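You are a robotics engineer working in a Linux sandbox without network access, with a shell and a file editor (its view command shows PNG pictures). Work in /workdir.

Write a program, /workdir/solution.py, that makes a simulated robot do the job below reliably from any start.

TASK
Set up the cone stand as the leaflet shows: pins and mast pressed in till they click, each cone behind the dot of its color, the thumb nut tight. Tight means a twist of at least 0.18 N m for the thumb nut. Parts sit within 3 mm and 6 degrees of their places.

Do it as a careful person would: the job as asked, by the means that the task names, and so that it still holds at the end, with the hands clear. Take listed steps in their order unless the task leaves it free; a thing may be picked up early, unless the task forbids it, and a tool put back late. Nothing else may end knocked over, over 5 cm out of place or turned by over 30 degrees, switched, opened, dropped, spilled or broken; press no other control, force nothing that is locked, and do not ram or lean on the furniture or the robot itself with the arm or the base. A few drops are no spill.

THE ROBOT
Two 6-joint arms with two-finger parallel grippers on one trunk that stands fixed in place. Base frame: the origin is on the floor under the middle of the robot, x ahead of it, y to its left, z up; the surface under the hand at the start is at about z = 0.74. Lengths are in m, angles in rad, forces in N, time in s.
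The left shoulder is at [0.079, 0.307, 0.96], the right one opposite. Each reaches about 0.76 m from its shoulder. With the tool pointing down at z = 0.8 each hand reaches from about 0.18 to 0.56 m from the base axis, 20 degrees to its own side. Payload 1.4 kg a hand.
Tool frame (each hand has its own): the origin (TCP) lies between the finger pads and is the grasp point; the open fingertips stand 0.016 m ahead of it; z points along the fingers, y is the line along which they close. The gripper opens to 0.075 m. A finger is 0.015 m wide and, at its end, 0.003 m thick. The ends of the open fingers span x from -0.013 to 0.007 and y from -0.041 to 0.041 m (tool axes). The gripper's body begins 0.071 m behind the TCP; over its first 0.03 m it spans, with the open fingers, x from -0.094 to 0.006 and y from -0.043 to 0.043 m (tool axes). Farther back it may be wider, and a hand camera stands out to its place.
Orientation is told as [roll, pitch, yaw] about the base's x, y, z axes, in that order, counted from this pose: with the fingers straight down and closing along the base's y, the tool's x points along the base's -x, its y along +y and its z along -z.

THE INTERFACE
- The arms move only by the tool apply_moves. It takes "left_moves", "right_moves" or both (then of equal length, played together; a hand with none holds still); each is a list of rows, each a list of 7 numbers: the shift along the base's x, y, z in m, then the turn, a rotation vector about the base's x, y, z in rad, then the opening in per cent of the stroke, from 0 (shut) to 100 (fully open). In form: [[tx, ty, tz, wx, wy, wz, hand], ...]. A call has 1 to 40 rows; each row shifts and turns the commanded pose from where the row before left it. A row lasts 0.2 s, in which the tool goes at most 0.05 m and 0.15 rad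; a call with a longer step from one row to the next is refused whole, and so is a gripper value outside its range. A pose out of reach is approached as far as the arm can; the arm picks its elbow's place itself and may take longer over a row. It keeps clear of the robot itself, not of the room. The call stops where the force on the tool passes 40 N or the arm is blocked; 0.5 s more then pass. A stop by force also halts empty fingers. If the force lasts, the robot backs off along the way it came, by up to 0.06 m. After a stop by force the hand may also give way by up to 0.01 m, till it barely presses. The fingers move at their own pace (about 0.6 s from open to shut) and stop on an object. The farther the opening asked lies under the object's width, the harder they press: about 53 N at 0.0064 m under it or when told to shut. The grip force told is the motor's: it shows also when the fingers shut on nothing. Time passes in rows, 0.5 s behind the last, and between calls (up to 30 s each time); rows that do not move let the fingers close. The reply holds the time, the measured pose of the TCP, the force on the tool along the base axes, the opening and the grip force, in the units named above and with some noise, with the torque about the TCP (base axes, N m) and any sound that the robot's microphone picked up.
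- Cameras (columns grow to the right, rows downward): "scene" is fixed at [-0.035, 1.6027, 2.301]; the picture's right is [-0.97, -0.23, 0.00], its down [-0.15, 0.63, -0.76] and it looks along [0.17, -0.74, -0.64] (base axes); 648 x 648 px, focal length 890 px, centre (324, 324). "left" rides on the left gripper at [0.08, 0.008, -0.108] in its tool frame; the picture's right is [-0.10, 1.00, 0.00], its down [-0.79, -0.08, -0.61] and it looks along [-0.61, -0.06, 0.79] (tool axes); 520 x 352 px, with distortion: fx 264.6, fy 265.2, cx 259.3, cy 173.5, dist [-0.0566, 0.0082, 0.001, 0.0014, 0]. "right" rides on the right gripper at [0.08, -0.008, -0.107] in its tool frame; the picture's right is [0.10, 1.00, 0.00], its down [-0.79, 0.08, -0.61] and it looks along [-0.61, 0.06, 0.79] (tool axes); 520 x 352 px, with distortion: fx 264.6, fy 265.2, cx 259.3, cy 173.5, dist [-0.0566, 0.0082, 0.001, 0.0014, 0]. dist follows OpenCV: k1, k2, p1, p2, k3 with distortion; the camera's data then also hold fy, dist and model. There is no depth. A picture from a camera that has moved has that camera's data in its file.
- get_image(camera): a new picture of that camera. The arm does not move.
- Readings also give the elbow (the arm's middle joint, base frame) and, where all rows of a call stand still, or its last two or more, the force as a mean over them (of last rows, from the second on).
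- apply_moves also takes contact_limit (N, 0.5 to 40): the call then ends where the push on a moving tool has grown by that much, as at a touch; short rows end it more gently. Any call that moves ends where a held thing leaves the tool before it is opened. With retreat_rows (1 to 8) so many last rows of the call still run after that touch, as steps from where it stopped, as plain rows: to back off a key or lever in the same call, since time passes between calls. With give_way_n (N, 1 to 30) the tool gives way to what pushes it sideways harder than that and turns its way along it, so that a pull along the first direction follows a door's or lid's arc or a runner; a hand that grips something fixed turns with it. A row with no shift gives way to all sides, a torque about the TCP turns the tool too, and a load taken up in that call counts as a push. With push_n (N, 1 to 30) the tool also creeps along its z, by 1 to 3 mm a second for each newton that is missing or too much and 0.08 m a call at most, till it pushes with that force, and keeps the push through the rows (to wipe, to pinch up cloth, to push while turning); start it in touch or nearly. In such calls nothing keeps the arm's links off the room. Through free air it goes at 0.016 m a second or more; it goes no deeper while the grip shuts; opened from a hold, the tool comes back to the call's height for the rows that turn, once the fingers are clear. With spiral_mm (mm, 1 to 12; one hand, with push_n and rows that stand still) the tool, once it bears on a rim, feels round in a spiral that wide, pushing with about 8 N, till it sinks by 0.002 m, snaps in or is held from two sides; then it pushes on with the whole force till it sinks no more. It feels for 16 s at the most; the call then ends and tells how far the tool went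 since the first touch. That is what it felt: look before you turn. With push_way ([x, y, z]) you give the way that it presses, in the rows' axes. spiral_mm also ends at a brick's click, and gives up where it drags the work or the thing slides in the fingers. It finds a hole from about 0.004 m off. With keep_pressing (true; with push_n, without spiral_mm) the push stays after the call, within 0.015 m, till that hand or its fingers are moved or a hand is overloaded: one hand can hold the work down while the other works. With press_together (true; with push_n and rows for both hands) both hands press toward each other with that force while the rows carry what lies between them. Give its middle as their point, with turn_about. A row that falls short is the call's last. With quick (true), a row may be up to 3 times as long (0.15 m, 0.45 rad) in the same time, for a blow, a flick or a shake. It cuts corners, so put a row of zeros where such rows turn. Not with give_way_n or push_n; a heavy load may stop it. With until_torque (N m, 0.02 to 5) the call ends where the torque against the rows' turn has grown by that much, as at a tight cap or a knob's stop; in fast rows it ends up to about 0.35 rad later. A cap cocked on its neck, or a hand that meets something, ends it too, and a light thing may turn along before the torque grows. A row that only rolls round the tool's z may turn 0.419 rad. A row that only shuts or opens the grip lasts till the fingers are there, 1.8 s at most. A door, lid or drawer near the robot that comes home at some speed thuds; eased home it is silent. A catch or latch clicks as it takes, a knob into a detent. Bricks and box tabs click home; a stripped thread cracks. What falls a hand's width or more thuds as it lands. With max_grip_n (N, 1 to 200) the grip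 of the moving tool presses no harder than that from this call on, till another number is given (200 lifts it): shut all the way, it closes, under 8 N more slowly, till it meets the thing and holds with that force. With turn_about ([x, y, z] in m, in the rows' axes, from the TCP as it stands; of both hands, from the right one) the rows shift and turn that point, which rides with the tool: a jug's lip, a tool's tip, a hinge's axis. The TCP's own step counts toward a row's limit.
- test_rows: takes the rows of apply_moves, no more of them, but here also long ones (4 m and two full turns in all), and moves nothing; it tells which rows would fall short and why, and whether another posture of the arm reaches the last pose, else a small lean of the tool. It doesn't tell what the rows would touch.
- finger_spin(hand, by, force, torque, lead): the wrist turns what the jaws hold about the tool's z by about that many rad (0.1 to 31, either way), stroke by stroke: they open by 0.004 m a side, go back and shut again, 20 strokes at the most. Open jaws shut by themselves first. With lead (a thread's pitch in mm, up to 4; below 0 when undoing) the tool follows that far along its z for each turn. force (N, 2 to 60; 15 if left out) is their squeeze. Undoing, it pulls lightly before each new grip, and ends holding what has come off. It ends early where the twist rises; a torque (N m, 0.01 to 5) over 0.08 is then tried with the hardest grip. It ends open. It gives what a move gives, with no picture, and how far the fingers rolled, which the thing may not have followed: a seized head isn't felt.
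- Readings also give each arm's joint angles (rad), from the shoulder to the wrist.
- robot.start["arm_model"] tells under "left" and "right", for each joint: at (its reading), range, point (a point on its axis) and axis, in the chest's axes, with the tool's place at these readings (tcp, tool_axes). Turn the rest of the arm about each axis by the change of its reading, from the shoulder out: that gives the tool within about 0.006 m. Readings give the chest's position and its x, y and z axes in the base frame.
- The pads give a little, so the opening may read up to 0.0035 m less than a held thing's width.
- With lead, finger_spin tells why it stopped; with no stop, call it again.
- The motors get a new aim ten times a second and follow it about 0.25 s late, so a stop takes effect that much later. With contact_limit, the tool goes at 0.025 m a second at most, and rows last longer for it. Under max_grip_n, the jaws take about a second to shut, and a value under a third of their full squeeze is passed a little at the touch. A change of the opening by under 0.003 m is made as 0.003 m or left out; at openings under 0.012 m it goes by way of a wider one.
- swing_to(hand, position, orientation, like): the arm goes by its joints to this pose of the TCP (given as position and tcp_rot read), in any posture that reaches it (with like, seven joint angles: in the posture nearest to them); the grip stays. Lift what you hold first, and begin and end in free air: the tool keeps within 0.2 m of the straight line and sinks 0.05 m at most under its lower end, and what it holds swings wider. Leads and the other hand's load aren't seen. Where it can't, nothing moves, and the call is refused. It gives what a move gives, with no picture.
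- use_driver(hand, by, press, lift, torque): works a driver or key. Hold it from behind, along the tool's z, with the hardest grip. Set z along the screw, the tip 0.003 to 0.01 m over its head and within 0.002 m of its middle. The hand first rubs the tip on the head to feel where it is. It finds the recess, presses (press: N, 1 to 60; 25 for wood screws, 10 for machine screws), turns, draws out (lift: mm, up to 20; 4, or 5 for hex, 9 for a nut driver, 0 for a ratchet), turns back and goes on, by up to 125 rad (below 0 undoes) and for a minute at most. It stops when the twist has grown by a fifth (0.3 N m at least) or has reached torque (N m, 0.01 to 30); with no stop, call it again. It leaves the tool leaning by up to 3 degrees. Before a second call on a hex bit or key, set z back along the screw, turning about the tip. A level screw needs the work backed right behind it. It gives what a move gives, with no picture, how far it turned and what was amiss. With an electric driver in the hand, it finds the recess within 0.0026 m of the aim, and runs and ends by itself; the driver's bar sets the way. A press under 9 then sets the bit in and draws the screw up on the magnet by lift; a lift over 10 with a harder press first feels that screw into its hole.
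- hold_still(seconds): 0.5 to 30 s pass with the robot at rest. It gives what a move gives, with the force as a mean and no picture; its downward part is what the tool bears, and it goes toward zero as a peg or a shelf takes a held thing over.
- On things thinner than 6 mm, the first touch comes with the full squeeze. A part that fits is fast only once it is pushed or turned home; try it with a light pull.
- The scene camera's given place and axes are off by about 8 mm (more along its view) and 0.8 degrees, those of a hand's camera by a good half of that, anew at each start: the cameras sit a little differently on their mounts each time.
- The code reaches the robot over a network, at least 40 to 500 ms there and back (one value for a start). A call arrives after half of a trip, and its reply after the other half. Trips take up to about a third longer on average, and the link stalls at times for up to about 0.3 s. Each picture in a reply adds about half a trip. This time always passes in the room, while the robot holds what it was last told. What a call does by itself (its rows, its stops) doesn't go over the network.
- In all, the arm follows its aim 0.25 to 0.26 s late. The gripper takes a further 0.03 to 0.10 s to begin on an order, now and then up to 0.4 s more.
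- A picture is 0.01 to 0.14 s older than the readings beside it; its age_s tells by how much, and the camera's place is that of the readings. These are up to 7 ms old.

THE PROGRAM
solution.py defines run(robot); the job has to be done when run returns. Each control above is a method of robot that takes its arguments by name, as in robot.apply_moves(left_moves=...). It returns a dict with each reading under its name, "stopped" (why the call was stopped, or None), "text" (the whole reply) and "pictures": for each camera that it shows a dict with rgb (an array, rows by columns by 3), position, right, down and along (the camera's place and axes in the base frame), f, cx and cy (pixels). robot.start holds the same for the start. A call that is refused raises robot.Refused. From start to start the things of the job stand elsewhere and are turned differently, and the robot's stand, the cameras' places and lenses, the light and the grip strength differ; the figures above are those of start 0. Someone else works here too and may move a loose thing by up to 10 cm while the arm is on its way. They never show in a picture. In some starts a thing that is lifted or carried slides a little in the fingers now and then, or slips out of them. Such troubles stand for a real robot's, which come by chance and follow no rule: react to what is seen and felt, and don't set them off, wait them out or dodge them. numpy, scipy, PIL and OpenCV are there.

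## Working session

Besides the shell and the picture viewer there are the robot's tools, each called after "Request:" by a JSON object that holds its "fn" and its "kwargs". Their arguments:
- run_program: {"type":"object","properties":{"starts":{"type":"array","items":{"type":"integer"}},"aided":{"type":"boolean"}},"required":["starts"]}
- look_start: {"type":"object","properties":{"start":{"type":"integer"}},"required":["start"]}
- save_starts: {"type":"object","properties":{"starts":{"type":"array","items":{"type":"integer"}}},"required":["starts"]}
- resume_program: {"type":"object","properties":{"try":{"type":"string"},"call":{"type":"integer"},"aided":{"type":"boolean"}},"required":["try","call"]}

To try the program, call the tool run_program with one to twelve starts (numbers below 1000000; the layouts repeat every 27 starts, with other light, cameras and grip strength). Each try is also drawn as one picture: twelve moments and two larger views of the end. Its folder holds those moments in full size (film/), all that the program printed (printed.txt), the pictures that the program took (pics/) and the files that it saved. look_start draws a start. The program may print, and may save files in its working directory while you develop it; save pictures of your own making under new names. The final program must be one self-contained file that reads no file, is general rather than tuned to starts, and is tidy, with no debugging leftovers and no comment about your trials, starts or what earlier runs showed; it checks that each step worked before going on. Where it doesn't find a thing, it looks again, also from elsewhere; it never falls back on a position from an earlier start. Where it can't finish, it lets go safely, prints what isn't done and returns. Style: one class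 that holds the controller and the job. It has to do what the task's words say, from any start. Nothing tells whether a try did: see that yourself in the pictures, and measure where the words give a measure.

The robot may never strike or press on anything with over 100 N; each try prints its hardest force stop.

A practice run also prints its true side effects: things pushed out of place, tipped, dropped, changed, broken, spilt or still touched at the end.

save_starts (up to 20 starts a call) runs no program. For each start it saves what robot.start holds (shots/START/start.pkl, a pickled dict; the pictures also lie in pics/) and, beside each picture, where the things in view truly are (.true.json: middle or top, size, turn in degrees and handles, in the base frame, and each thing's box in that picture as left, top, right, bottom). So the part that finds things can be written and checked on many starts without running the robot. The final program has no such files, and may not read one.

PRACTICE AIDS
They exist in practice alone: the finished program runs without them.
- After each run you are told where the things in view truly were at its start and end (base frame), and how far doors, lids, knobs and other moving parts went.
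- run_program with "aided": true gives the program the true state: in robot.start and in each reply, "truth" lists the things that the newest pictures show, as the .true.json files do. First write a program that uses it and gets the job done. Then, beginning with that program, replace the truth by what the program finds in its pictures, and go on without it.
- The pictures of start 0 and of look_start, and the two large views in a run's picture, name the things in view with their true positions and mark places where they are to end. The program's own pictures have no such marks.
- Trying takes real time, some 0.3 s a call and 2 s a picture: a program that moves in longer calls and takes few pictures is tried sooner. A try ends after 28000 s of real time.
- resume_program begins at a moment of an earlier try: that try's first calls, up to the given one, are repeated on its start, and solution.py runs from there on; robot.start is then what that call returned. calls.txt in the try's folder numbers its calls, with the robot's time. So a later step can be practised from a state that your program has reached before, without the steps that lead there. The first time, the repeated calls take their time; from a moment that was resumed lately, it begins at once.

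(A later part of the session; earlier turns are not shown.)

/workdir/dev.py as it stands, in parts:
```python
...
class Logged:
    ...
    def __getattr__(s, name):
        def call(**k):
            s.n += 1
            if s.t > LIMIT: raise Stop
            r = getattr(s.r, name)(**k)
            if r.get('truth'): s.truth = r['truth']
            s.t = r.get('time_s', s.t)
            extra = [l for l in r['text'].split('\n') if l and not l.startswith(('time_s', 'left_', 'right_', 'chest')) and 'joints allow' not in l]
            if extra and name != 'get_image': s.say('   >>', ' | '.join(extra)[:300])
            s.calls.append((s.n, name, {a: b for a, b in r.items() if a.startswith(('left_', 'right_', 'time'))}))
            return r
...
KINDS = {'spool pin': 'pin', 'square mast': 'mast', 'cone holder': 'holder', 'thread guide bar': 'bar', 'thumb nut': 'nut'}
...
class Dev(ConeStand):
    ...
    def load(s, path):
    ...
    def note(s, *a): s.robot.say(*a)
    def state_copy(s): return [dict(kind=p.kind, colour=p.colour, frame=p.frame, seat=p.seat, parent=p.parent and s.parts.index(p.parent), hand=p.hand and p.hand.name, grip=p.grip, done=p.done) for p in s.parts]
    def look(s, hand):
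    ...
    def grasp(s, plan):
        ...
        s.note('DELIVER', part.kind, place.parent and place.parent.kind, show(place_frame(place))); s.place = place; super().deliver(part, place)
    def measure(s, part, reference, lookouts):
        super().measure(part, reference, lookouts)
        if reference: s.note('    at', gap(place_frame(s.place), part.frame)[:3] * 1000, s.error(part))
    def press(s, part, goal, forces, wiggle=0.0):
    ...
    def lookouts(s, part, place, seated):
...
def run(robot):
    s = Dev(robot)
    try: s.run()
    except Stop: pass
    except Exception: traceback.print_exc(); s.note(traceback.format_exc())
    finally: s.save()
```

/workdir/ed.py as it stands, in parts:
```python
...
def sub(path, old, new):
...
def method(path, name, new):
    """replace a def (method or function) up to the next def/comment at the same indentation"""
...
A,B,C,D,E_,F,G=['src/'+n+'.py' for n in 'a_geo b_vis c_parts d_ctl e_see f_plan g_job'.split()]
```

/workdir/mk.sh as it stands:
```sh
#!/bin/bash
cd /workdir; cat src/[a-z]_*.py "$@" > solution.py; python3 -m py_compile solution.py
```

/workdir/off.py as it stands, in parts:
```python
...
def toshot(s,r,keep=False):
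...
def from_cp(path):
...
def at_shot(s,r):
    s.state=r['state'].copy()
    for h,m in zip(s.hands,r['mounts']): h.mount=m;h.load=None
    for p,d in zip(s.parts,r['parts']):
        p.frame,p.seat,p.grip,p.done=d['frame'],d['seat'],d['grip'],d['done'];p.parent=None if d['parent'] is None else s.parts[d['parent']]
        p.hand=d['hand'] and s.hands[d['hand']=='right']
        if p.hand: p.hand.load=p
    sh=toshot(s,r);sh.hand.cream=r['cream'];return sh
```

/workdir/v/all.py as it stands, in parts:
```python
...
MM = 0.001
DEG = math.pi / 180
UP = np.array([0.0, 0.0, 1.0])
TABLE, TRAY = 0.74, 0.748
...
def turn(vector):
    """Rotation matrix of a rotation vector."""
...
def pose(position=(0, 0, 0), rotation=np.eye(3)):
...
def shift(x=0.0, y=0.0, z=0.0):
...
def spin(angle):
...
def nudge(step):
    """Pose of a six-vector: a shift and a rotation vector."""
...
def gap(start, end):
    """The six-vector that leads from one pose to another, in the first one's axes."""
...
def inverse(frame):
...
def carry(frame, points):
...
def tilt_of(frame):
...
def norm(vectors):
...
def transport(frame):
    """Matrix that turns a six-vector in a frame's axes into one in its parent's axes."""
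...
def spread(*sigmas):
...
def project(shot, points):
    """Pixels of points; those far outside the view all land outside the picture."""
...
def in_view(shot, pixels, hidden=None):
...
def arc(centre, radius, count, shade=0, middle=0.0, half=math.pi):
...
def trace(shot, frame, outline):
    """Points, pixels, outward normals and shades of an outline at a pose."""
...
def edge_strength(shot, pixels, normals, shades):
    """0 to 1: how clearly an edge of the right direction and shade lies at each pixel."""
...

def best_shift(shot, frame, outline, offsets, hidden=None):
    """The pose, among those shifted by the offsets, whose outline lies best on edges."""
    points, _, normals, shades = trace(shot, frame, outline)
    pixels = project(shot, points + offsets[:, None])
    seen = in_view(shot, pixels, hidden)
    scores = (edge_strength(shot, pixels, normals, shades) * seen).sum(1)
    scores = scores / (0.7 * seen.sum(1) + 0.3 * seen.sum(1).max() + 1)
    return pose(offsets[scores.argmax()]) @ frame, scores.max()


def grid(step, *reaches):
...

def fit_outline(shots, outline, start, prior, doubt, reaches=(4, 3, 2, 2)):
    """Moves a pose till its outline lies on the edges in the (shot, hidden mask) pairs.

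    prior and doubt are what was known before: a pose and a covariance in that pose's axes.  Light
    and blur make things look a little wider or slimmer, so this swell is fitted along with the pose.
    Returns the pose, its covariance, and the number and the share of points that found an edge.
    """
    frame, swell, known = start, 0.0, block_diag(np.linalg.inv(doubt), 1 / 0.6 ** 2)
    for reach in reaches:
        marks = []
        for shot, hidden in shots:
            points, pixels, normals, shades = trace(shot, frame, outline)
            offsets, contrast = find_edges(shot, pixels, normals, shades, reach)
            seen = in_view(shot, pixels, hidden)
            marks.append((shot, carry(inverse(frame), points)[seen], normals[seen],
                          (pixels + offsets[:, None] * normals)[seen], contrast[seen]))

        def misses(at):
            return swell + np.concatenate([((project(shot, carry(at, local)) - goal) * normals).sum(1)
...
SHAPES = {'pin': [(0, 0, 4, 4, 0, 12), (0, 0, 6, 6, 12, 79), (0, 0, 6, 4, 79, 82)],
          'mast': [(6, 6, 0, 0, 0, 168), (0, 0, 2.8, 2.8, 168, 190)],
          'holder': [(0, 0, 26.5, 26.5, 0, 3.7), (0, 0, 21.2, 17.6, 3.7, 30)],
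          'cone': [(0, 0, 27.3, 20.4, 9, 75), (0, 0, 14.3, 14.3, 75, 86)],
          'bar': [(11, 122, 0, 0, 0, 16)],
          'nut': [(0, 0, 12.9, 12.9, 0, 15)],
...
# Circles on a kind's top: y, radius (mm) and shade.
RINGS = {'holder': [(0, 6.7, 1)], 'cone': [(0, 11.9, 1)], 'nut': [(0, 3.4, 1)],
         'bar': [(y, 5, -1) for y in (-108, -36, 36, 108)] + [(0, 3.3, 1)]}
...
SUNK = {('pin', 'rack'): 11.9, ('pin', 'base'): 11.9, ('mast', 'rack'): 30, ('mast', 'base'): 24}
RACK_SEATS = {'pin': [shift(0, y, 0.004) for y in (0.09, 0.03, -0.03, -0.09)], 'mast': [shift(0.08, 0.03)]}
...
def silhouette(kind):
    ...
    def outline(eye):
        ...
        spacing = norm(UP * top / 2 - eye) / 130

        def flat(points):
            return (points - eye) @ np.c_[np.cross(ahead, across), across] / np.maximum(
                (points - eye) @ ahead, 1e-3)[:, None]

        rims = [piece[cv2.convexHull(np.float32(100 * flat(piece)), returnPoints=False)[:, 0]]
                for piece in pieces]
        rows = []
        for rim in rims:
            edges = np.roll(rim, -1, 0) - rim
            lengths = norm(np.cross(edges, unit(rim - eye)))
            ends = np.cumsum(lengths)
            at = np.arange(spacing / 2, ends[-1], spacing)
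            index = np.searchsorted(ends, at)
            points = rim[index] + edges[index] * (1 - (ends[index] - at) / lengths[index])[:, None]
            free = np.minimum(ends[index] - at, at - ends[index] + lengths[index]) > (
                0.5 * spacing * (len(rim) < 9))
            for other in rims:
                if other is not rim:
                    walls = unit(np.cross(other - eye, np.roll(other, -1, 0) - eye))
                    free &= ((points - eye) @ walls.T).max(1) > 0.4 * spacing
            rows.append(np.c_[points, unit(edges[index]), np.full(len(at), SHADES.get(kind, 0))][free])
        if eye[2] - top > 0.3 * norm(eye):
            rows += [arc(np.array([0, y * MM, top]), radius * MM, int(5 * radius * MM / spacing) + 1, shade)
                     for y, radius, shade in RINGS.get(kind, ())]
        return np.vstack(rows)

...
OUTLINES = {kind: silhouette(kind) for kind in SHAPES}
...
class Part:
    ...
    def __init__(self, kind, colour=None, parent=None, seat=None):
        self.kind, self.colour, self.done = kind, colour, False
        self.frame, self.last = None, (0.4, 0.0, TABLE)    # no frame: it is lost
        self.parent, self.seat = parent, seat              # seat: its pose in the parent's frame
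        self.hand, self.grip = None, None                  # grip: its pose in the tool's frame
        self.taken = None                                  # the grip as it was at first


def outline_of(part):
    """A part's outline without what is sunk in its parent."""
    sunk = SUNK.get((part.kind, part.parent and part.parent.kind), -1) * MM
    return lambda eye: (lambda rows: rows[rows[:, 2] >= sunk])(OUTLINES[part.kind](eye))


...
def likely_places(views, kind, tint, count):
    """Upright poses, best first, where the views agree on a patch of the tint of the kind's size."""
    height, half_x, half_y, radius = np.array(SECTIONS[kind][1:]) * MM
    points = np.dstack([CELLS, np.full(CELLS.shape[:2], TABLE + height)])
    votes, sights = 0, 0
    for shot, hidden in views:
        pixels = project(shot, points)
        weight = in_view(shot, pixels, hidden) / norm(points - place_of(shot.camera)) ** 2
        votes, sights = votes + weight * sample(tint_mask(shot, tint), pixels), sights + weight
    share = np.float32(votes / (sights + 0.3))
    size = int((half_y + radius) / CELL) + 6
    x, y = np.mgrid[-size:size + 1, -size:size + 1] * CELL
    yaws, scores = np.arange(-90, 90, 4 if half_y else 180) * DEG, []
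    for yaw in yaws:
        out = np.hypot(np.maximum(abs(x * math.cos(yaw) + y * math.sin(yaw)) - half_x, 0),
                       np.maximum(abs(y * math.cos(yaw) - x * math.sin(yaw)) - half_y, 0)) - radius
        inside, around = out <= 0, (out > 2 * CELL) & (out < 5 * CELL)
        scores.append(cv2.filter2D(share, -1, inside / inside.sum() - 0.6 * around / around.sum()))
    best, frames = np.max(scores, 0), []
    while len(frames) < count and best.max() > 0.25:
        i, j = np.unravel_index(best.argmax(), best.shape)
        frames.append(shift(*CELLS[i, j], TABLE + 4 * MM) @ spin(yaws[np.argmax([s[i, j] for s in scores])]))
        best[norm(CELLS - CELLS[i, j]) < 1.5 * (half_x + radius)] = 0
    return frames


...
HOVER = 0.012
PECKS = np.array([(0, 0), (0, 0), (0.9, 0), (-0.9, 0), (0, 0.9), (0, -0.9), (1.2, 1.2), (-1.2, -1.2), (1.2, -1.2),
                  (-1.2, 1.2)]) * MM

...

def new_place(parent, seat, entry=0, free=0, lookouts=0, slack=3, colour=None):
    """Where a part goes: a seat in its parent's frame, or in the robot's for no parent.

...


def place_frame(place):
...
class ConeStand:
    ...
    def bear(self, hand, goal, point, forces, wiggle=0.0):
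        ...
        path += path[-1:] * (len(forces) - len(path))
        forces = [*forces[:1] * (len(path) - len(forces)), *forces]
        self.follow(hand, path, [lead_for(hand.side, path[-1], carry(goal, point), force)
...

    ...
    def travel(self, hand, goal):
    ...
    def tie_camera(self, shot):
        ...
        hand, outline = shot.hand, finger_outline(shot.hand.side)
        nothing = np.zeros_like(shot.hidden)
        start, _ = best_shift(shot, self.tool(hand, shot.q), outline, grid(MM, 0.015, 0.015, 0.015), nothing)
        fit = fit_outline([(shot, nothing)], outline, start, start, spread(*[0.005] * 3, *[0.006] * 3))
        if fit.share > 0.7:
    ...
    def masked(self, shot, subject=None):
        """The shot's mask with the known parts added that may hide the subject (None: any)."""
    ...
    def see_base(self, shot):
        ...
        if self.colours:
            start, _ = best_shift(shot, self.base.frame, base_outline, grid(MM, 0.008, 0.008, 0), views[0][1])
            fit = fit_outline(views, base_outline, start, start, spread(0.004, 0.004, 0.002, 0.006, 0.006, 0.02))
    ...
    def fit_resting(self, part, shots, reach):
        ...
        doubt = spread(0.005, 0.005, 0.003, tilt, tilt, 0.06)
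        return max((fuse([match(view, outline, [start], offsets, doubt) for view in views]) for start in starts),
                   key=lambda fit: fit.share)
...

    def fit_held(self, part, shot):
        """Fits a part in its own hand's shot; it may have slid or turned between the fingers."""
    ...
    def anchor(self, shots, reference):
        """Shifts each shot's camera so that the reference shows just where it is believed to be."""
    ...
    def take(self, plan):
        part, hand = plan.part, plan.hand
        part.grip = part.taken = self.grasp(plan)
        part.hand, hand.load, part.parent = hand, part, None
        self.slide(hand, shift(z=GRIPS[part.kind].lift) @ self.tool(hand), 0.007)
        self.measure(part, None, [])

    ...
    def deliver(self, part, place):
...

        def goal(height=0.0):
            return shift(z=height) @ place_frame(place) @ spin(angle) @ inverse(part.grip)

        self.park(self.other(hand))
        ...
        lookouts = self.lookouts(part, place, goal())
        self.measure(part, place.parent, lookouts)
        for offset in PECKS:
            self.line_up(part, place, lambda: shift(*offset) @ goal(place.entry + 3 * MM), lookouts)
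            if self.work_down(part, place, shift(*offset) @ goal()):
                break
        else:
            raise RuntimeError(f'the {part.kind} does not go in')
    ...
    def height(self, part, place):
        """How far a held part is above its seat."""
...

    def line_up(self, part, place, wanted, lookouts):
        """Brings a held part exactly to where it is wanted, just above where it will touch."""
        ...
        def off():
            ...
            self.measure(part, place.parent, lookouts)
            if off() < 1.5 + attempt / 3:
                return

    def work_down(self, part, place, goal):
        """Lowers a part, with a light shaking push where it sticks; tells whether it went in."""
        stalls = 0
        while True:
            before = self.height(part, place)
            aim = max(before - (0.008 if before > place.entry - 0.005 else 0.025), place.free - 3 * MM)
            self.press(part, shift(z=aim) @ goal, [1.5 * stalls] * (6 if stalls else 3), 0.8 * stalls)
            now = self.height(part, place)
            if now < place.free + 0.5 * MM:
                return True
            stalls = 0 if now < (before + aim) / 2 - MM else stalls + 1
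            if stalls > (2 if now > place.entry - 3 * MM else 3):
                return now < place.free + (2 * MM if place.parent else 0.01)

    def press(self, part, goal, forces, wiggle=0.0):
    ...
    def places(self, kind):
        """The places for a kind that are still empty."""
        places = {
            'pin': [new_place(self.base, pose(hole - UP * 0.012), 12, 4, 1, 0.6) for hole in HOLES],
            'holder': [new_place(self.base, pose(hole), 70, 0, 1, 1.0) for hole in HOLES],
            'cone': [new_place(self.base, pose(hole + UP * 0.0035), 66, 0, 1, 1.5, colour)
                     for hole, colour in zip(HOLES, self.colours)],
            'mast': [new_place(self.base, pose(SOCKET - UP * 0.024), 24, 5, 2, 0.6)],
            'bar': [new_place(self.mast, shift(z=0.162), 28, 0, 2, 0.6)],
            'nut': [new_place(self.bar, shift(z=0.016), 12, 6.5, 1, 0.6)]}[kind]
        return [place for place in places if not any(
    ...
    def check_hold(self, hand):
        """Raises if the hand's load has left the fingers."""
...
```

```bash
cd /workdir && python3 - <<'E'
from ed import *
# ---- vision
method(B,'best_shift','''
def best_shift(views, frames, outline, offsets):
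    """The pose, among all shifted by the offsets, whose outline lies best on edges in the views."""
    def scores(frame, shot, hidden):
        points, _, normals, shades = trace(shot, frame, outline)
        pixels = project(shot, points + offsets[:, None])
        seen = in_view(shot, pixels, hidden)
        return (edge_strength(shot, pixels, normals, shades) * seen).sum(1) / (
            0.7 * seen.sum(1) + 0.3 * seen.sum(1).max() + 1)

    table = np.array([sum(scores(frame, *view) for view in views) for frame in frames])
    row, column = np.unravel_index(table.argmax(), table.shape)
    return pose(offsets[column]) @ frames[row]
''')
sub(B,'def fit_outline(shots, outline','def fit_outline(views, outline')
sub(B,'lies on the edges in the (shot, hidden mask) pairs.','lies on the edges in the views, which are (shot, hidden mask) pairs.')
sub(B,'for shot, hidden in shots:','for shot, hidden in views:')
sub(C,"RINGS = {'holder':","RINGS = {'pin': [(0, 4, -1)], 'holder':")
sub(C,'''        rows = []
        for rim in rims:''','''        rings = [(np.array([0, y * MM, top]), radius * MM, shade) for y, radius, shade in RINGS.get(kind, ())
                 if eye[2] - top > 0.15 * norm(eye)]
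        rows = [arc(centre, radius, int(5 * radius / spacing) + 1, shade) for centre, radius, shade in rings]
        for rim in rims:''')
sub(C,'''            for other in rims:
''','''            for centre, radius, _ in rings:
                free &= norm(points - centre) > 1.05 * radius
            for other in rims:
''')
sub(C,'''        if eye[2] - top > 0.3 * norm(eye):
            rows += [arc(np.array([0, y * MM, top]), radius * MM, int(5 * radius * MM / spacing) + 1, shade)
                     for y, radius, shade in RINGS.get(kind, ())]
''','')
method(C,'match','''
def match(view, outline, frame, offsets, doubt):
    """Fits an outline in a view, starting at the best of the shifted poses."""
    start = best_shift([view], [frame], outline, offsets)
    fit = fit_outline([view], outline, start, start, doubt, (5, 4, 3, 2, 2))
    fit.camera = view[0].camera
    return fit
''')
method(C,'outline_of','''
def outline_of(part, sunk=None):
    """A part's outline without what is sunk in its parent."""
    sunk = SUNK.get((part.kind, part.parent and part.parent.kind), -1) * MM if sunk is None else sunk
    return lambda eye: (lambda rows: rows[rows[:, 2] >= sunk])(OUTLINES[part.kind](eye))
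''')
sub(C,"        self.taken = None                                  # the grip as it was at first","        self.hold = None                                   # the grip without the arm's passing errors")
sub(D,"start, _ = best_shift(shot, self.tool(hand, shot.q), outline, grid(MM, 0.015, 0.015, 0.015), nothing)\n        fit = fit_outline([(shot, nothing)], outline","start = best_shift(views, [self.tool(hand, shot.q)], outline, grid(MM, 0.015, 0.015, 0.015))\n        fit = fit_outline(views, outline")
sub(D,"nothing = np.zeros_like(shot.hidden)","views = [(shot, np.zeros_like(shot.hidden))]")
sub(D,"start, _ = best_shift(shot, self.base.frame, base_outline, grid(MM, 0.008, 0.008, 0), views[0][1])","start = best_shift(views, [self.base.frame], base_outline, grid(MM, 0.008, 0.008, 0))")
sub(D,"forces = [*forces[:1] * (len(path) - len(forces)), *forces]","forces = [forces[0]] * (len(path) - len(forces)) + list(forces)")
sub(E_,"match(view, outline, [start], offsets, doubt)","match(view, outline, start, offsets, doubt)")
method(E_,'fit_held','''
    def fit_held(self, part, own, views, outline):
        """Fits a held part in its own hand's shot, then in the other hand's views.

        If it does not show where it was held, it is sought as having slid or turned in the fingers.
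        """
        tool, lever = own.camera @ inverse(part.hand.mount), transport(inverse(part.hold))
        roll, pitch = (0.01, 0.03) if part.kind in ('pin', 'mast') else (0.04, 0.05)
        doubt = lever @ spread(0.002, 0.001, 0.003, roll, pitch, roll) @ lever.T
        slack = spread(*[0.7 * MM if own.anchored else 2 * MM] * 3, *[0.004] * 3)

        def settle(start):
            fit = fit_outline([(own, own.hidden)], outline, start, start, doubt, (5, 4, 3, 2, 2))
            fit.shares = [fit.share]
            if views:
                joint = fit_outline(views, outline, fit.frame, fit.frame, 3 * fit.doubt + slack, (5, 4, 3, 2, 2))
                if joint.hits > 8:
                    fit.frame = joint.frame
                fit.shares.append(joint.share)
            return fit

        fit = settle(tool @ part.hold)
        if min(fit.shares) < 0.8:
            frames = [tool @ pose(rotation=turn((0, angle * DEG, 0))) @ part.hold for angle in range(-24, 25, 2)]
            axis = fit.frame[:3, 2]
            offsets = grid(MM, 0.006, 0.012) @ np.array([np.cross(tool[:3, 1], axis), 1.5 * axis])
            wide = settle(best_shift([(own, own.hidden)] + views, frames, outline, offsets))
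            self.note('   wide', fit.shares, wide.shares, gap(fit.frame, wide.frame) * ((1000,) * 3 + (57,) * 3))
            if np.mean(wide.shares) > np.mean(fit.shares) + 0.1:
                fit, part.hold = wide, inverse(tool) @ wide.frame
        if views and min(fit.shares) > 0.7:
            part.hold = inverse(tool) @ fit.frame
        return fit
''')
method(E_,'measure','''
    def measure(self, part, place=None, lookouts=()):
        """Measures a held part against its place, with its own camera and the other from lookouts."""
        hand, witness, shots, sunk = part.hand, self.other(part.hand), [], -1
        for lookout in sorted(lookouts, key=lambda tool: norm(gap(self.tool(witness), tool))):
            if norm(gap(self.tool(witness), lookout)[:3]) > 0.02:
                self.travel(witness, lookout)
            shots.append(self.look(witness))
        self.check_hold(hand)
        own = self.look(hand)
        own.anchored = False
        if place is not None and place.parent is not None:
            self.anchor(shots + [own], place.parent)
            if shots and not any(shot.anchored for shot in shots + [own]):
                raise RuntimeError(f'the {place.parent.kind} does not show where it was')
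            if part.kind in RACK_SEATS:
                sunk = place.entry - self.height(part, place)
        part.frame = self.tool(hand) @ part.grip
        views = [(shot, self.masked(shot, part)) for shot in shots if shot.anchored]
        fit = self.fit_held(part, own, views, outline_of(part, sunk))
        self.note('measure', part.kind, [int(s.anchored) for s in shots + [own]], np.round(fit.shares, 2).tolist(), 'grip', gap(part.frame, fit.frame) * ((1000,) * 3 + (57,) * 3))
        if max(fit.shares) < 0.4:
            raise RuntimeError(f'the {part.kind} does not show in the fingers')
        part.frame, part.grip = fit.frame, inverse(self.tool(hand)) @ fit.frame
''')
sub(G,"part.grip = part.taken = self.grasp(plan)","part.grip = part.hold = self.grasp(plan)")
sub(G,"self.measure(part, None, [])","self.measure(part)")
sub(G,'''        self.measure(part, place.parent, lookouts)
        for offset in PECKS:
            self.line_up(part, place, lambda: shift(*offset) @ goal(place.entry + 3 * MM), lookouts)
            if self.work_down(part, place, shift(*offset) @ goal()):
                break
''','''        self.measure(part, place, lookouts)
        for attempt, peck in enumerate(PECKS):
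            if attempt % 3 == 0 or self.height(part, place) > place.entry - 4 * MM or self.astray(part, place):
                self.line_up(part, place, lambda: goal(place.entry + 3 * MM, peck), lookouts)
            self.work_down(part, place, goal(0.0, peck))
            if place.parent is None:
                break
            self.measure(part, place, lookouts)
            if self.height(part, place) < place.deep and not self.astray(part, place):
                break
''')
sub(G,'''        def goal(height=0.0):
            return shift(z=height) @ place_frame(place) @ spin(angle) @ inverse(part.grip)
''','''        def goal(height=0.0, peck=(0, 0, 0)):
            return shift(*peck[:2], height) @ place_frame(place) @ spin(angle + peck[2]) @ inverse(part.grip)
''')
sub(G,'''    def line_up(''','''    def astray(self, part, place):
        """Whether a held part is too far to the side to be in its place."""
        return norm((self.tool(part.hand) @ part.grip)[:2, 3] - place_frame(place)[:2, 3]) > 2 * MM + 2 * place.slack

    def line_up(''')
sub(G,'''            self.measure(part, place.parent, lookouts)
            if off()''','''            self.measure(part, place, lookouts)
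            if off()''')
method(G,'work_down','''
    def work_down(self, part, place, goal):
        """Lowers a part as far as it goes, with a light shaking push where it sticks."""
        stalls = 0
        while True:
            before = self.height(part, place)
            aim = max(before - (0.008 if before > place.entry - 0.005 else 0.025), place.free - 3 * MM)
            self.press(part, shift(z=aim) @ goal, [1.5 * stalls] * (6 if stalls else 3), 0.8 * stalls)
            now = self.height(part, place)
            stalls = 0 if now < (before + aim) / 2 - MM else stalls + 1
            if now < place.free + 0.5 * MM or stalls > (1 if now > place.entry - 3 * MM else 3) or (
                    stalls and self.astray(part, place)):
                return
''')
sub(C,'''PECKS = np.array([(0, 0), (0, 0), (0.9, 0), (-0.9, 0), (0, 0.9), (0, -0.9), (1.2, 1.2), (-1.2, -1.2), (1.2, -1.2),
                  (-1.2, 1.2)]) * MM''','''# Where a part is tried, one after the other, against where it should fit: x, y (mm) and yaw (degrees).
PECKS = np.array([(0, 0, 0), (0, 0, 0), (0, 0, 0), (0.9, 0, 1.5), (-0.9, 0, -1.5), (0, 0.9, 3), (0, -0.9, -3),
                  (1.2, 1.2, 0), (-1.2, -1.2, 2), (1.2, -1.2, -2), (-1.2, 1.2, 0)]) * (MM, MM, DEG)''')
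method(C,'new_place','''
def new_place(parent, seat, entry=0, free=0, deep=0, lookouts=0, slack=3, colour=None):
    """Where a part goes: a seat in its parent's frame, or in the robot's for no parent.

    Counted from its seat up, the part first meets its counterpart at entry, stops sliding freely at
    free, and is safely in below deep.  The other hand watches from so many lookouts while it is
    lined up to within the slack (all in mm).
    """
    return Record(parent=parent, seat=seat, entry=entry * MM, free=free * MM, deep=deep * MM, lookouts=lookouts,
                  slack=slack * MM, colour=colour)
''')
sub(G,"12, 4, 1, 0.6)","12, 4, 8, 1, 0.6)");sub(G,"70, 0, 1, 1.0)","70, 0, 3, 1, 1.0)");sub(G,"66, 0, 1, 1.5, colour)","66, 0, 3, 1, 1.5, colour)")
sub(G,"24, 5, 2, 0.6)","24, 5, 15, 2, 0.6)");sub(G,"28, 0, 2, 0.6)","28, 0, 2.8, 2, 0.6)");sub(G,"12, 6.5, 1, 0.6)","12, 6.5, 9.2, 1, 0.6)")
sub('dev.py','''    def measure(s, part, reference, lookouts):
        super().measure(part, reference, lookouts)
        if reference:''','''    def measure(s, part, place=None, lookouts=()):
        super().measure(part, place, lookouts)
        if place:''')
sub('dev.py',"grip=p.grip, done","grip=p.grip, hold=p.hold, done")
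sub('dev.py',"except Exception: traceback.print_exc(); s.note(traceback.format_exc())","except Exception as e: print('CRASH', repr(e)); s.note('CRASH', traceback.format_exc())")
sub('dev.py',"'time_s', 'left_', 'right_', 'chest')) and","'time_s', 'left_', 'right_', 'chest', 'stops so far')) and")
sub('off.py',"d['grip'],d['done'];","d['grip'],d['done'];p.hold=d.get('hold',p.grip);")
E
cat > t10.py <<'E'
from off import *
# replay the measure() calls of a run with the present code
run=sys.argv[1];L=load(run)['shots'];s=from_cp(f'runs/{run}/cp_01_pin.pkl');s.note=lambda *a:print(*a)
sel=eval(sys.argv[2]) if len(sys.argv)>2 else range(10**4)
s.travel=lambda *a:None;hold={};group=[]
def err(r,part):
    b=[t for t in r['truth'] if 'stand base' in t['name']];bt=shift(*b[0]['centre'][:2],TABLE)@spin((b[0]['yaw']+90)*DEG) if b else s.base.frame
    mid=carry(bt@inverse(s.base.frame)@part.frame,UP*SHAPES[part.kind][-1][-1]*MM/2)
    c=[t for t in r['truth'] if ('cone' if t['name'].endswith('thread cone') else KINDS.get(t['name']))==part.kind]
    t=min(c,key=lambda t:norm(mid-t['centre']));return f"ERR {(mid-t['centre'])*1000} tilt {tilt_of(part.frame)/DEG:.1f}/{t['tilt']}"
for r in L:
    if not r['tag'].startswith('measure') or r['n'] not in sel: group=[];continue
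    group.append(r)
    if not any(p['hand']==r['hand'] for p in r['parts']): continue
    at_shot(s,r);h=s.hands[r['hand']=='right'];part=h.load
    part.hold=hold.get(id(part),part.hold)
    it=iter(group)
    def look(hand):
        x=next(it);hand.cream=x['cream'];sh=toshot(s,x,True);return sh
    s.look=look;w=s.other(h)
    pl=min(s.places(part.kind),key=lambda p:norm(place_frame(p)[:2,3]-(s.tool(h)@part.grip)[:2,3]))
    near=norm(place_frame(pl)[:2,3]-(s.tool(h)@part.grip)[:2,3])<.03
    print(r['n'],end=' ');s.measure(part,pl if near else None,[s.tool(w,x['q']) for x in group[:-1]]);hold[id(part)]=part.hold;group=[]
    print('      ',err(r,part))
E
python3 t10.py 023_start2 2>&1 | cut -c1-170; python3 t10.py 023_start10 "range(140,300)" | cut -c1-170
```

```text
76 measure pin [0] [1.0] grip [ 1.5  0.2  0.2 -0.  -1.  -0. ]
       ERR [ 1.2 -2.2  0.9] tilt 1.0/1
80 measure pin [1, 1] [0.84, 0.86] grip [-3.1  0.8  1.6 -0.1  2.3 -0.1]
       ERR [-0.2 -0.3  0. ] tilt 2.2/3
86 measure pin [1, 1] [0.97, 0.97] grip [-1.1 -0.9  1.5 -0.8  3.6  0.1]
       ERR [-0.8  0.4  0.7] tilt 3.7/4
90 measure pin [1, 1] [0.96, 0.84] grip [-1.  -0.4  2.8 -0.6  2.6 -0.1]
       ERR [-0.9 -0.3  0. ] tilt 2.8/3
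94 measure pin [1, 1] [0.92, 0.97] grip [ 1.  -0.2  3.3  0.2 -0.9 -0.1]
       ERR [-0.1 -0.1  0.7] tilt 1.0/0
100 measure pin [1, 1] [0.96, 0.84] grip [-2.3  0.5  2.6 -0.3  2.2  0.2]
       ERR [-0.5  0.1  0.2] tilt 2.5/3
125 measure pin [0] [0.87] grip [ 1.  -0.1  0.   0.1 -0.8 -0. ]
       ERR [ 1.9 -1.8  0.1] tilt 0.4/0
129 measure pin [1, 1] [0.98, 0.97] grip [-3.4  1.3  4.6  0.1  0.7  0.3]
       ERR [-0.8 -0.2  0.7] tilt 0.6/2
132 measure pin [1, 1] [0.99, 0.94] grip [-0.8 -1.2  1.7  0.2  3.2 -0.2]
       ERR [-0.2 -0.5 -0.1] tilt 3.4/4
137 measure pin [1, 1] [1.0, 1.0] grip [-0.2  0.5  3.8  0.2  0.5 -0.1]
       ERR [-0.7 -0.6  0.6] tilt 0.3/1
141 measure pin [1, 1] [0.99, 1.0] grip [-1.9  0.8  2.7  0.1  2.5  0. ]
       ERR [-0.4  0.   1.2] tilt 2.4/3
164 measure pin [0] [0.96] grip [ 0.1  0.  -1.3  0.1 -0.1  0. ]
       ERR [ 3.6 -3.   0.2] tilt 1.2/0
168 measure pin [1, 1] [0.87, 0.97] grip [-1.   0.5  0.5 -0.5  0.9  0.2]
       ERR [-0.   0.4  0.9] tilt 0.8/1
172 measure pin [1, 1] [0.89, 0.97] grip [ 0.7 -1.5 -1.6 -0.1  0.6 -0.3]
       ERR [-0.2 -0.4 -0.3] tilt 0.6/1
175 measure pin [1, 1] [0.91, 0.95] grip [ 0.7  0.7  2.1  0.3 -0.9 -0. ]
       ERR [0.2 0.  0.6] tilt 1.2/0
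178 measure pin [1, 1] [0.92, 0.95] grip [-1.1 -0.2 -2.3 -0.4  1.2  0.1]
       ERR [ 0.1 -0.6 -0.3] tilt 1.2/1
201 measure pin [0] [0.95] grip [ 0.7  0.2 -0.2  0.2 -0.7 -0. ]
       ERR [ 3.2 -2.7 -0.2] tilt 0.9/1
205 measure pin [1, 1] [0.99, 0.82] grip [-0.6  0.7  0.1  0.2 -0.4  0.2]
       ERR [ 0.4 -0.7  0.4] tilt 0.2/1
211 measure pin [1, 1] [0.98, 0.83] grip [-1.7 -2.6  4.7 -0.9  1.4 -0.3]
       ERR [ 0.3 -0.3  0.8] tilt 1.7/3
214    wide [0.975609756097561, 0.7297297297297297] [0.9629629629629629, 0.5555555555555556] [-0.3 -0.2 -0.7 -0.5  1.  -0. ]
measure pin [1, 1] [0.98, 0.73] grip [-1.1  0.3  2.7 -0.8  1.7  0. ]
       ERR [0.4 0.6 1. ] tilt 1.8/3
217    wide [0.9878048780487805, 0.7027027027027027] [0.9878048780487805, 0.7297297297297297] [ 0. -0. -0.  0. -0.  0.]
measure pin [1, 1] [0.99, 0.7] grip [ 0.6  0.3  3.2  0.7 -1.1 -0. ]
       ERR [0.2 0.5 0.8] tilt 1.2/0
221 measure pin [1, 1] [0.99, 0.81] grip [-0.9 -0.1  3.  -0.7  1.5 -0. ]
       ERR [-0.3  0.2  0.9] tilt 1.3/3
232    wide [0.9512195121951219, 0.75] [0.9523809523809523, 0.6216216216216216] [-0.5 -0.5 -0.8 -0.9  1.6  0. ]
measure pin [1, 1] [0.95, 0.75] grip [-2.2 -0.7  2.4 -1.6  3.   0.1]
       ERR [-0.2 -0.5  0.5] tilt 3.6/5
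236    wide [1.0, 0.6388888888888888] [1.0, 0.7222222222222222] [ 0.   0.1  0.2  0.2 -0.3 -0. ]
measure pin [1, 1] [1.0, 0.64] grip [ 0.3 -0.   2.1 -0.   0.2 -0.1]
       ERR [ 0.1  0.  -0.2] tilt 0.2/1
240    wide [0.9875, 0.6944444444444444] [0.9875, 0.6666666666666666] [-0.  -0.  -0.  -0.   0.1  0. ]
measure pin [1, 1] [0.99, 0.69] grip [-0.6 -0.3  2.3 -1.1  2.  -0. ]
       ERR [-0.2  0.5  0.6] tilt 2.5/4
263    wide [0.7205882352941176] [0.5955882352941176] [-0.2 -1.6 -3.4 -8.9  0.8 -1.4]
measure holder [0] [0.72] grip [0.1 1.7 1.2 0.5 0.5 1. ]
       ERR [ 2.1 -1.8  0.6] tilt 0.6/0
149 measure pin [0] [0.88] grip [ 0.4  0.3 -0.2  0.3 -1.1 -0. ]
       ERR [ 6.3 -2.4 -4.2] tilt 1.4/0
153    wide [0.7777777777777778, 0.5714285714285714] [0.8414634146341463, 0.6923076923076923] [-1.4  0.1  0.5  1.1  3.   0. ]
measure pin [1, 1] [0.78, 0.57] grip [-2.7  2.3  3.4 -1.1 -3.2  0.1]
       ERR [-0.4  1.2 -1. ] tilt 3.6/1
158 measure pin [1, 1] [0.85, 0.82] grip [-0.8 -1.7 -1.9  0.4  1.9 -0.1]
       ERR [ 0.6  0.3 -2.3] tilt 1.6/4
161    wide [0.8780487804878049, 0.775] [0.9523809523809523, 0.9722222222222222] [-0.7  0.6  2.3  0.8  1.7  0. ]
measure pin [1, 1] [0.95, 0.97] grip [-0.3 -0.6  3.1  0.3  0.4 -0.1]
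       ERR [0.4 0.3 0.1] tilt 0.7/2
166 measure pin [1, 1] [0.93, 0.97] grip [-0.1  1.2  2.4  0.6  1.2  0.1]
       ERR [ 0.3 -0.   0.6] tilt 1.5/2
172 measure pin [1, 1] [0.9, 1.0] grip [ 0.2 -0.3  3.2  0.1 -0.  -0. ]
       ERR [ 0.4 -0.1  0. ] tilt 0.1/1
196    wide [0.9655172413793104, 0.6756756756756757] [0.9880952380952381, 0.8484848484848485] [-1.2  0.1  0.   2.   6.7  0. ]
measure pin [1, 1] [0.97, 0.68] grip [-8.   3.3  7.4 -0.2  2.6  0.3]
       ERR [-2.8  3.2  0.6] tilt 3.6/14
200    wide [0.9550561797752809, 0.5428571428571428] [0.9879518072289156, 0.7741935483870968] [-1.5  1.   2.3  1.3  3.7  0.1]
measure pin [1, 1] [0.99, 0.77] grip [-7.3  2.   9.   2.   5.5 -0.1]
       ERR [0.9 1.1 0.6] tilt 6.0/10
203 measure pin [1, 1] [0.92, 0.81] grip [-9.1  3.7  8.3  2.3  6.8  0.1]
       ERR [1.3 1.3 0.7] tilt 7.4/8
207    wide [0.9882352941176471, 0.7741935483870968] [0.9880952380952381, 0.78125] [ 0.2 -0.   0.  -0.3 -0.9  0. ]
measure pin [1, 1] [0.99, 0.77] grip [-10.3   4.    9.3   2.6   7.7   0.1]
       ERR [1.6 1.  0.8] tilt 8.1/9
212 measure pin [1, 1] [0.99, 0.81] grip [-7.2  2.1  9.1  1.2  4.  -0.1]
       ERR [0.3 1.4 0.2] tilt 3.9/7
```

```bash
cd /workdir && sed -i 's|    print(.      .,err(r,part))|    print("      ",err(r,part),"hold",place_of(part.hold)*1000,turn_of(part.hold)*57,"grip",place_of(part.grip)*1000,"tool",place_of(s.tool(h))*1000)|' t10.py && python3 t10.py 023_start2 "range(160,180)" | cut -c1-200; grep -n "^\[1\(69\|7[0-8]\) " runs/023_start2/log.txt | cut -c1-170
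```

```text
164 measure pin [0] [0.96] grip [ 0.1  0.  -1.3  0.1 -0.1  0. ]
       ERR [ 3.6 -3.   0.2] tilt 1.2/0 hold [24.7  0.  56. ] [  20.1 -154.    -4.3] grip [25.1  0.  57.3] tool [404.6 424.2 837.7]
168 measure pin [1, 1] [0.87, 0.97] grip [-0.9  0.4  0.4 -0.5  0.9  0.2]
       ERR [-0.   0.3  0.9] tilt 0.8/1 hold [25.4  0.1 56.9] [  20.  -153.4   -4.6] grip [25.6  0.6 56.5] tool [395.7 108.5 861. ]
172 measure pin [1, 1] [0.89, 1.0] grip [ 0.7 -1.4 -1.6 -0.1  0.6 -0.3]
       ERR [-0.2 -0.4 -0.3] tilt 0.6/1 hold [26.4 -0.2 57.8] [  19.9 -152.5   -4.9] grip [26.2 -0.8 57.9] tool [393.  109.5 825.2]
175 measure pin [1, 1] [0.91, 0.95] grip [ 0.6  0.7  2.   0.3 -0.9 -0. ]
       ERR [0.2 0.  0.6] tilt 1.1/0 hold [25.5  0.2 56.7] [  20.  -153.3   -4.5] grip [24.6 -0.3 56.4] tool [393.5 110.9 828.1]
178 measure pin [1, 1] [0.92, 0.95] grip [-1.1 -0.2 -2.3 -0.4  1.2  0.1]
       ERR [ 0.1 -0.5 -0.3] tilt 1.2/1 hold [26.6 -0.3 57.8] [  19.8 -152.1   -4.8] grip [26.5 -0.3 57.9] tool [392.8 111.1 825.4]
108:[169 t285]     stroke [-1.9  0.4 -2.  -0.1  0.5  0.1] sag [-0.8 -6.  -0.8 -0.5  1.5  0.8] lag [ 4.6 14.6 11.1 12.1  6.9  4.8]
109:[170 t288]     stroke [-0.6 -0.  -0.8 -0.2 -0.1  0.2] sag [ 0.  -5.5 -3.5  2.3  2.4 -0.7] lag [ 4.4 14.7 10.5 11.5  6.7  5.1]
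110:[172 t288] measure pin [1, 1] own 0.85/64 joint 0.97/38 d [ 0.5 -0.5 -1.2] grip [ 0.7 -1.5 -1.5 -0.1  0.7 -0.3]
111:[172 t288]     at [-1.1 -1.4 12.7] ERR [-0.2 -0.5 -0.3] tilt 0.6/1
112:[173 t290]     stroke [ 0.5  0.3  0.5  0.3 -0.   0.1] sag [-1.4 -5.3 -2.7  1.9 -1.1 -2. ] lag [ 4.7 14.8 10.7 11.6  7.4  5.4]
113:[175 t290] measure pin [1, 1] own 0.92/68 joint 0.97/36 d [0.2 0.2 0.3] grip [ 0.7  0.7  2.1  0.3 -0.9 -0. ]
114:[175 t290]     at [ 1.7 -0.4 17.7] ERR [0.2 0.  0.7] tilt 1.1/0
115:[176 t293]     stroke [-0.2  0.1  0.  -0.  -0.   0.3] sag [-1.2 -4.8 -3.4  2.4 -1.6 -4.3] lag [ 4.7 14.9 10.6 11.5  7.5  5.9]
116:[178 t293] measure pin [1, 1] own 0.92/70 joint 0.92/35 d [ 1.  -0.7 -1. ] grip [-1.1 -0.2 -2.1 -0.3  1.2  0.1]
117:[178 t293]     at [-1.   0.8 13. ] ERR [ 0.1 -0.5 -0.1] tilt 1.2/1
```

```bash
cd /workdir && python3 - <<'E'
from ed import *
sub(E_,'''                fit, part.hold = wide, inverse(tool) @ wide.frame
        if views and min(fit.shares) > 0.7:
            part.hold = inverse(tool) @ fit.frame
        return fit''','''                fit, part.hold, part.sightings = wide, inverse(tool) @ wide.frame, 0
        if views and min(fit.shares) > 0.65:
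            step = gap(tool @ part.hold, fit.frame)
            part.sightings = min(3, 1 + part.sightings * (norm(step[:3]) < 2.5 * MM and norm(step[3:]) < 2.5 * DEG))
            part.hold = part.hold @ nudge(step / part.sightings)
            if own.anchored:
                fit.frame = tool @ part.hold
        return fit''')
sub(C,"        self.hold = None                                   # the grip without the arm's passing errors","        self.hold, self.sightings = None, 0                # the grip as a mean over so many sightings")
sub(G,"part.hand, hand.load, part.parent = hand, part, None","part.hand, hand.load, part.parent, part.sightings = hand, part, None, 0")
sub(E_,"if min(fit.shares) < 0.8:","if min(fit.shares) < 0.85:")
sub(E_,"self.note('   wide', fit.shares, wide.shares,","self.note('   wide', np.round(fit.shares, 2).tolist(), np.round(wide.shares, 2).tolist(),")
sub(G,"if off() < 1.5 + attempt / 3:","if off() < 1.8 + attempt / 3:")
sub('off.py',"p.hold=d.get('hold',p.grip);","p.hold=d.get('hold',p.grip);p.sightings=getattr(p,'sightings',0);")
E
python3 t10.py 023_start2 "range(70,180)" | grep -v wide | cut -c1-100 | paste - - ; ./mk.sh dev.py
```

```text
76 measure pin [0] [1.0] grip [ 1.5  0.2  0.2 -0.  -1.  -0. ]	       ERR [ 1.2 -2.2  0.9] tilt 1.0/1 hold [27.7  0.  56.1] [  20.2 -153.1   -4.5] grip [26.2 -0.2 
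measure pin [1, 1] [0.84, 0.86] grip [-3.1  0.8  1.6 -0.1  2.3 -0.1]	       ERR [-0.2 -0.3  0. ] tilt 2.2/3 hold [26.3 -0.1 57.4] [  20.1 -153.1   -4.6] grip [26.8  1.2 
86 measure pin [1, 1] [0.97, 0.97] grip [-1.  -1.   1.3 -0.7  3.6  0.1]	       ERR [-0.9  0.3  0.5] tilt 3.6/4 hold [26.4 -0.  57.1] [  20.1 -153.    -4.6] grip [26.6  0.7 
90 measure pin [1, 1] [0.96, 0.87] grip [-0.9 -0.4  2.7 -0.6  2.5 -0.1]	       ERR [-1.  -0.3 -0.1] tilt 2.7/3 hold [26.3 -0.  57.1] [  20.1 -153.    -4.7] grip [26.4  0.2 
94 measure pin [1, 1] [0.92, 0.95] grip [ 1.1 -0.3  3.2  0.2 -1.  -0.1]	       ERR [-0.2 -0.2  0.6] tilt 1.1/0 hold [26.4  0.  57. ] [  20.1 -153.    -4.7] grip [25.7 -0.3 
measure pin [1, 1] [0.96, 0.84] grip [-2.2  0.5  2.4 -0.3  2.3  0.2]	       ERR [-0.4  0.   0. ] tilt 2.5/3 hold [26.4  0.  56.9] [  20.1 -153.    -4.7] grip [26.5  0.5 
125 measure pin [0] [0.87] grip [ 1.  -0.1  0.   0.1 -0.8 -0. ]	       ERR [ 1.9 -1.8  0.1] tilt 0.4/0 hold [27.4  0.  56.5] [   0.4 -153.8   -0.1] grip [26.5 -0.1 
129 measure pin [1, 1] [0.98, 0.97] grip [-3.4  1.3  4.6  0.1  0.7  0.3]	       ERR [-0.8 -0.2  0.7] tilt 0.6/2 hold [26.2  0.1 55.5] [   0.4 -155.3   -0.2] grip [26.5  1.1 
132 measure pin [1, 1] [0.99, 0.94] grip [-0.6 -1.1  2.   0.2  2.7 -0.2]	       ERR [-0.3 -0.3  0.2] tilt 2.9/4 hold [26.4 -0.  55.7] [   0.4 -154.8   -0.2] grip [26.  -0.4 
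137 measure pin [1, 1] [0.99, 1.0] grip [-0.1  0.4  3.5  0.1  0.3 -0.1]	       ERR [-0.8 -0.6  0.2] tilt 0.2/1 hold [26.4  0.  55.5] [   0.4 -154.8   -0.2] grip [25.6 -0.2 
141 measure pin [1, 1] [0.99, 1.0] grip [-1.7  0.8  2.4  0.2  2.2  0.1]	       ERR [-0.4 -0.   0.8] tilt 2.1/3 hold [26.4  0.  55.3] [   0.4 -154.7   -0.2] grip [26.   0.1 
164 measure pin [0] [0.96] grip [ 0.1  0.  -1.3  0.1 -0.1  0. ]	       ERR [ 3.6 -3.   0.2] tilt 1.2/0 hold [24.7  0.  56. ] [  20.1 -154.    -4.3] grip [25.1  0.  
168 measure pin [1, 1] [0.87, 0.97] grip [-1.   0.5  0.5 -0.5  0.9  0.2]	       ERR [-0.   0.4  0.9] tilt 0.8/1 hold [25.4  0.1 56.8] [  20.  -153.4   -4.6] grip [25.7  0.8 
172 measure pin [1, 1] [0.89, 0.97] grip [ 0.9 -1.2 -1.   0.   0.2 -0.3]	       ERR [-0.2 -0.2  0.3] tilt 0.1/1 hold [25.9 -0.1 57.3] [  19.9 -152.9   -4.7] grip [25.7 -0.6 
175 measure pin [1, 1] [0.91, 0.95] grip [ 0.7  0.5  1.5  0.1 -0.7 -0. ]	       ERR [ 0.3 -0.1  0.1] tilt 0.9/0 hold [25.8  0.  57.1] [  20.  -153.    -4.7] grip [24.8 -0.5 
178 measure pin [1, 1] [0.92, 0.92] grip [-0.9  0.1 -1.6 -0.2  0.6  0.1]	       ERR [ 0.  -0.3  0.4] tilt 0.7/1 hold [26.1 -0.1 57.4] [  19.9 -152.7   -4.7] grip [26.  -0.  
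```

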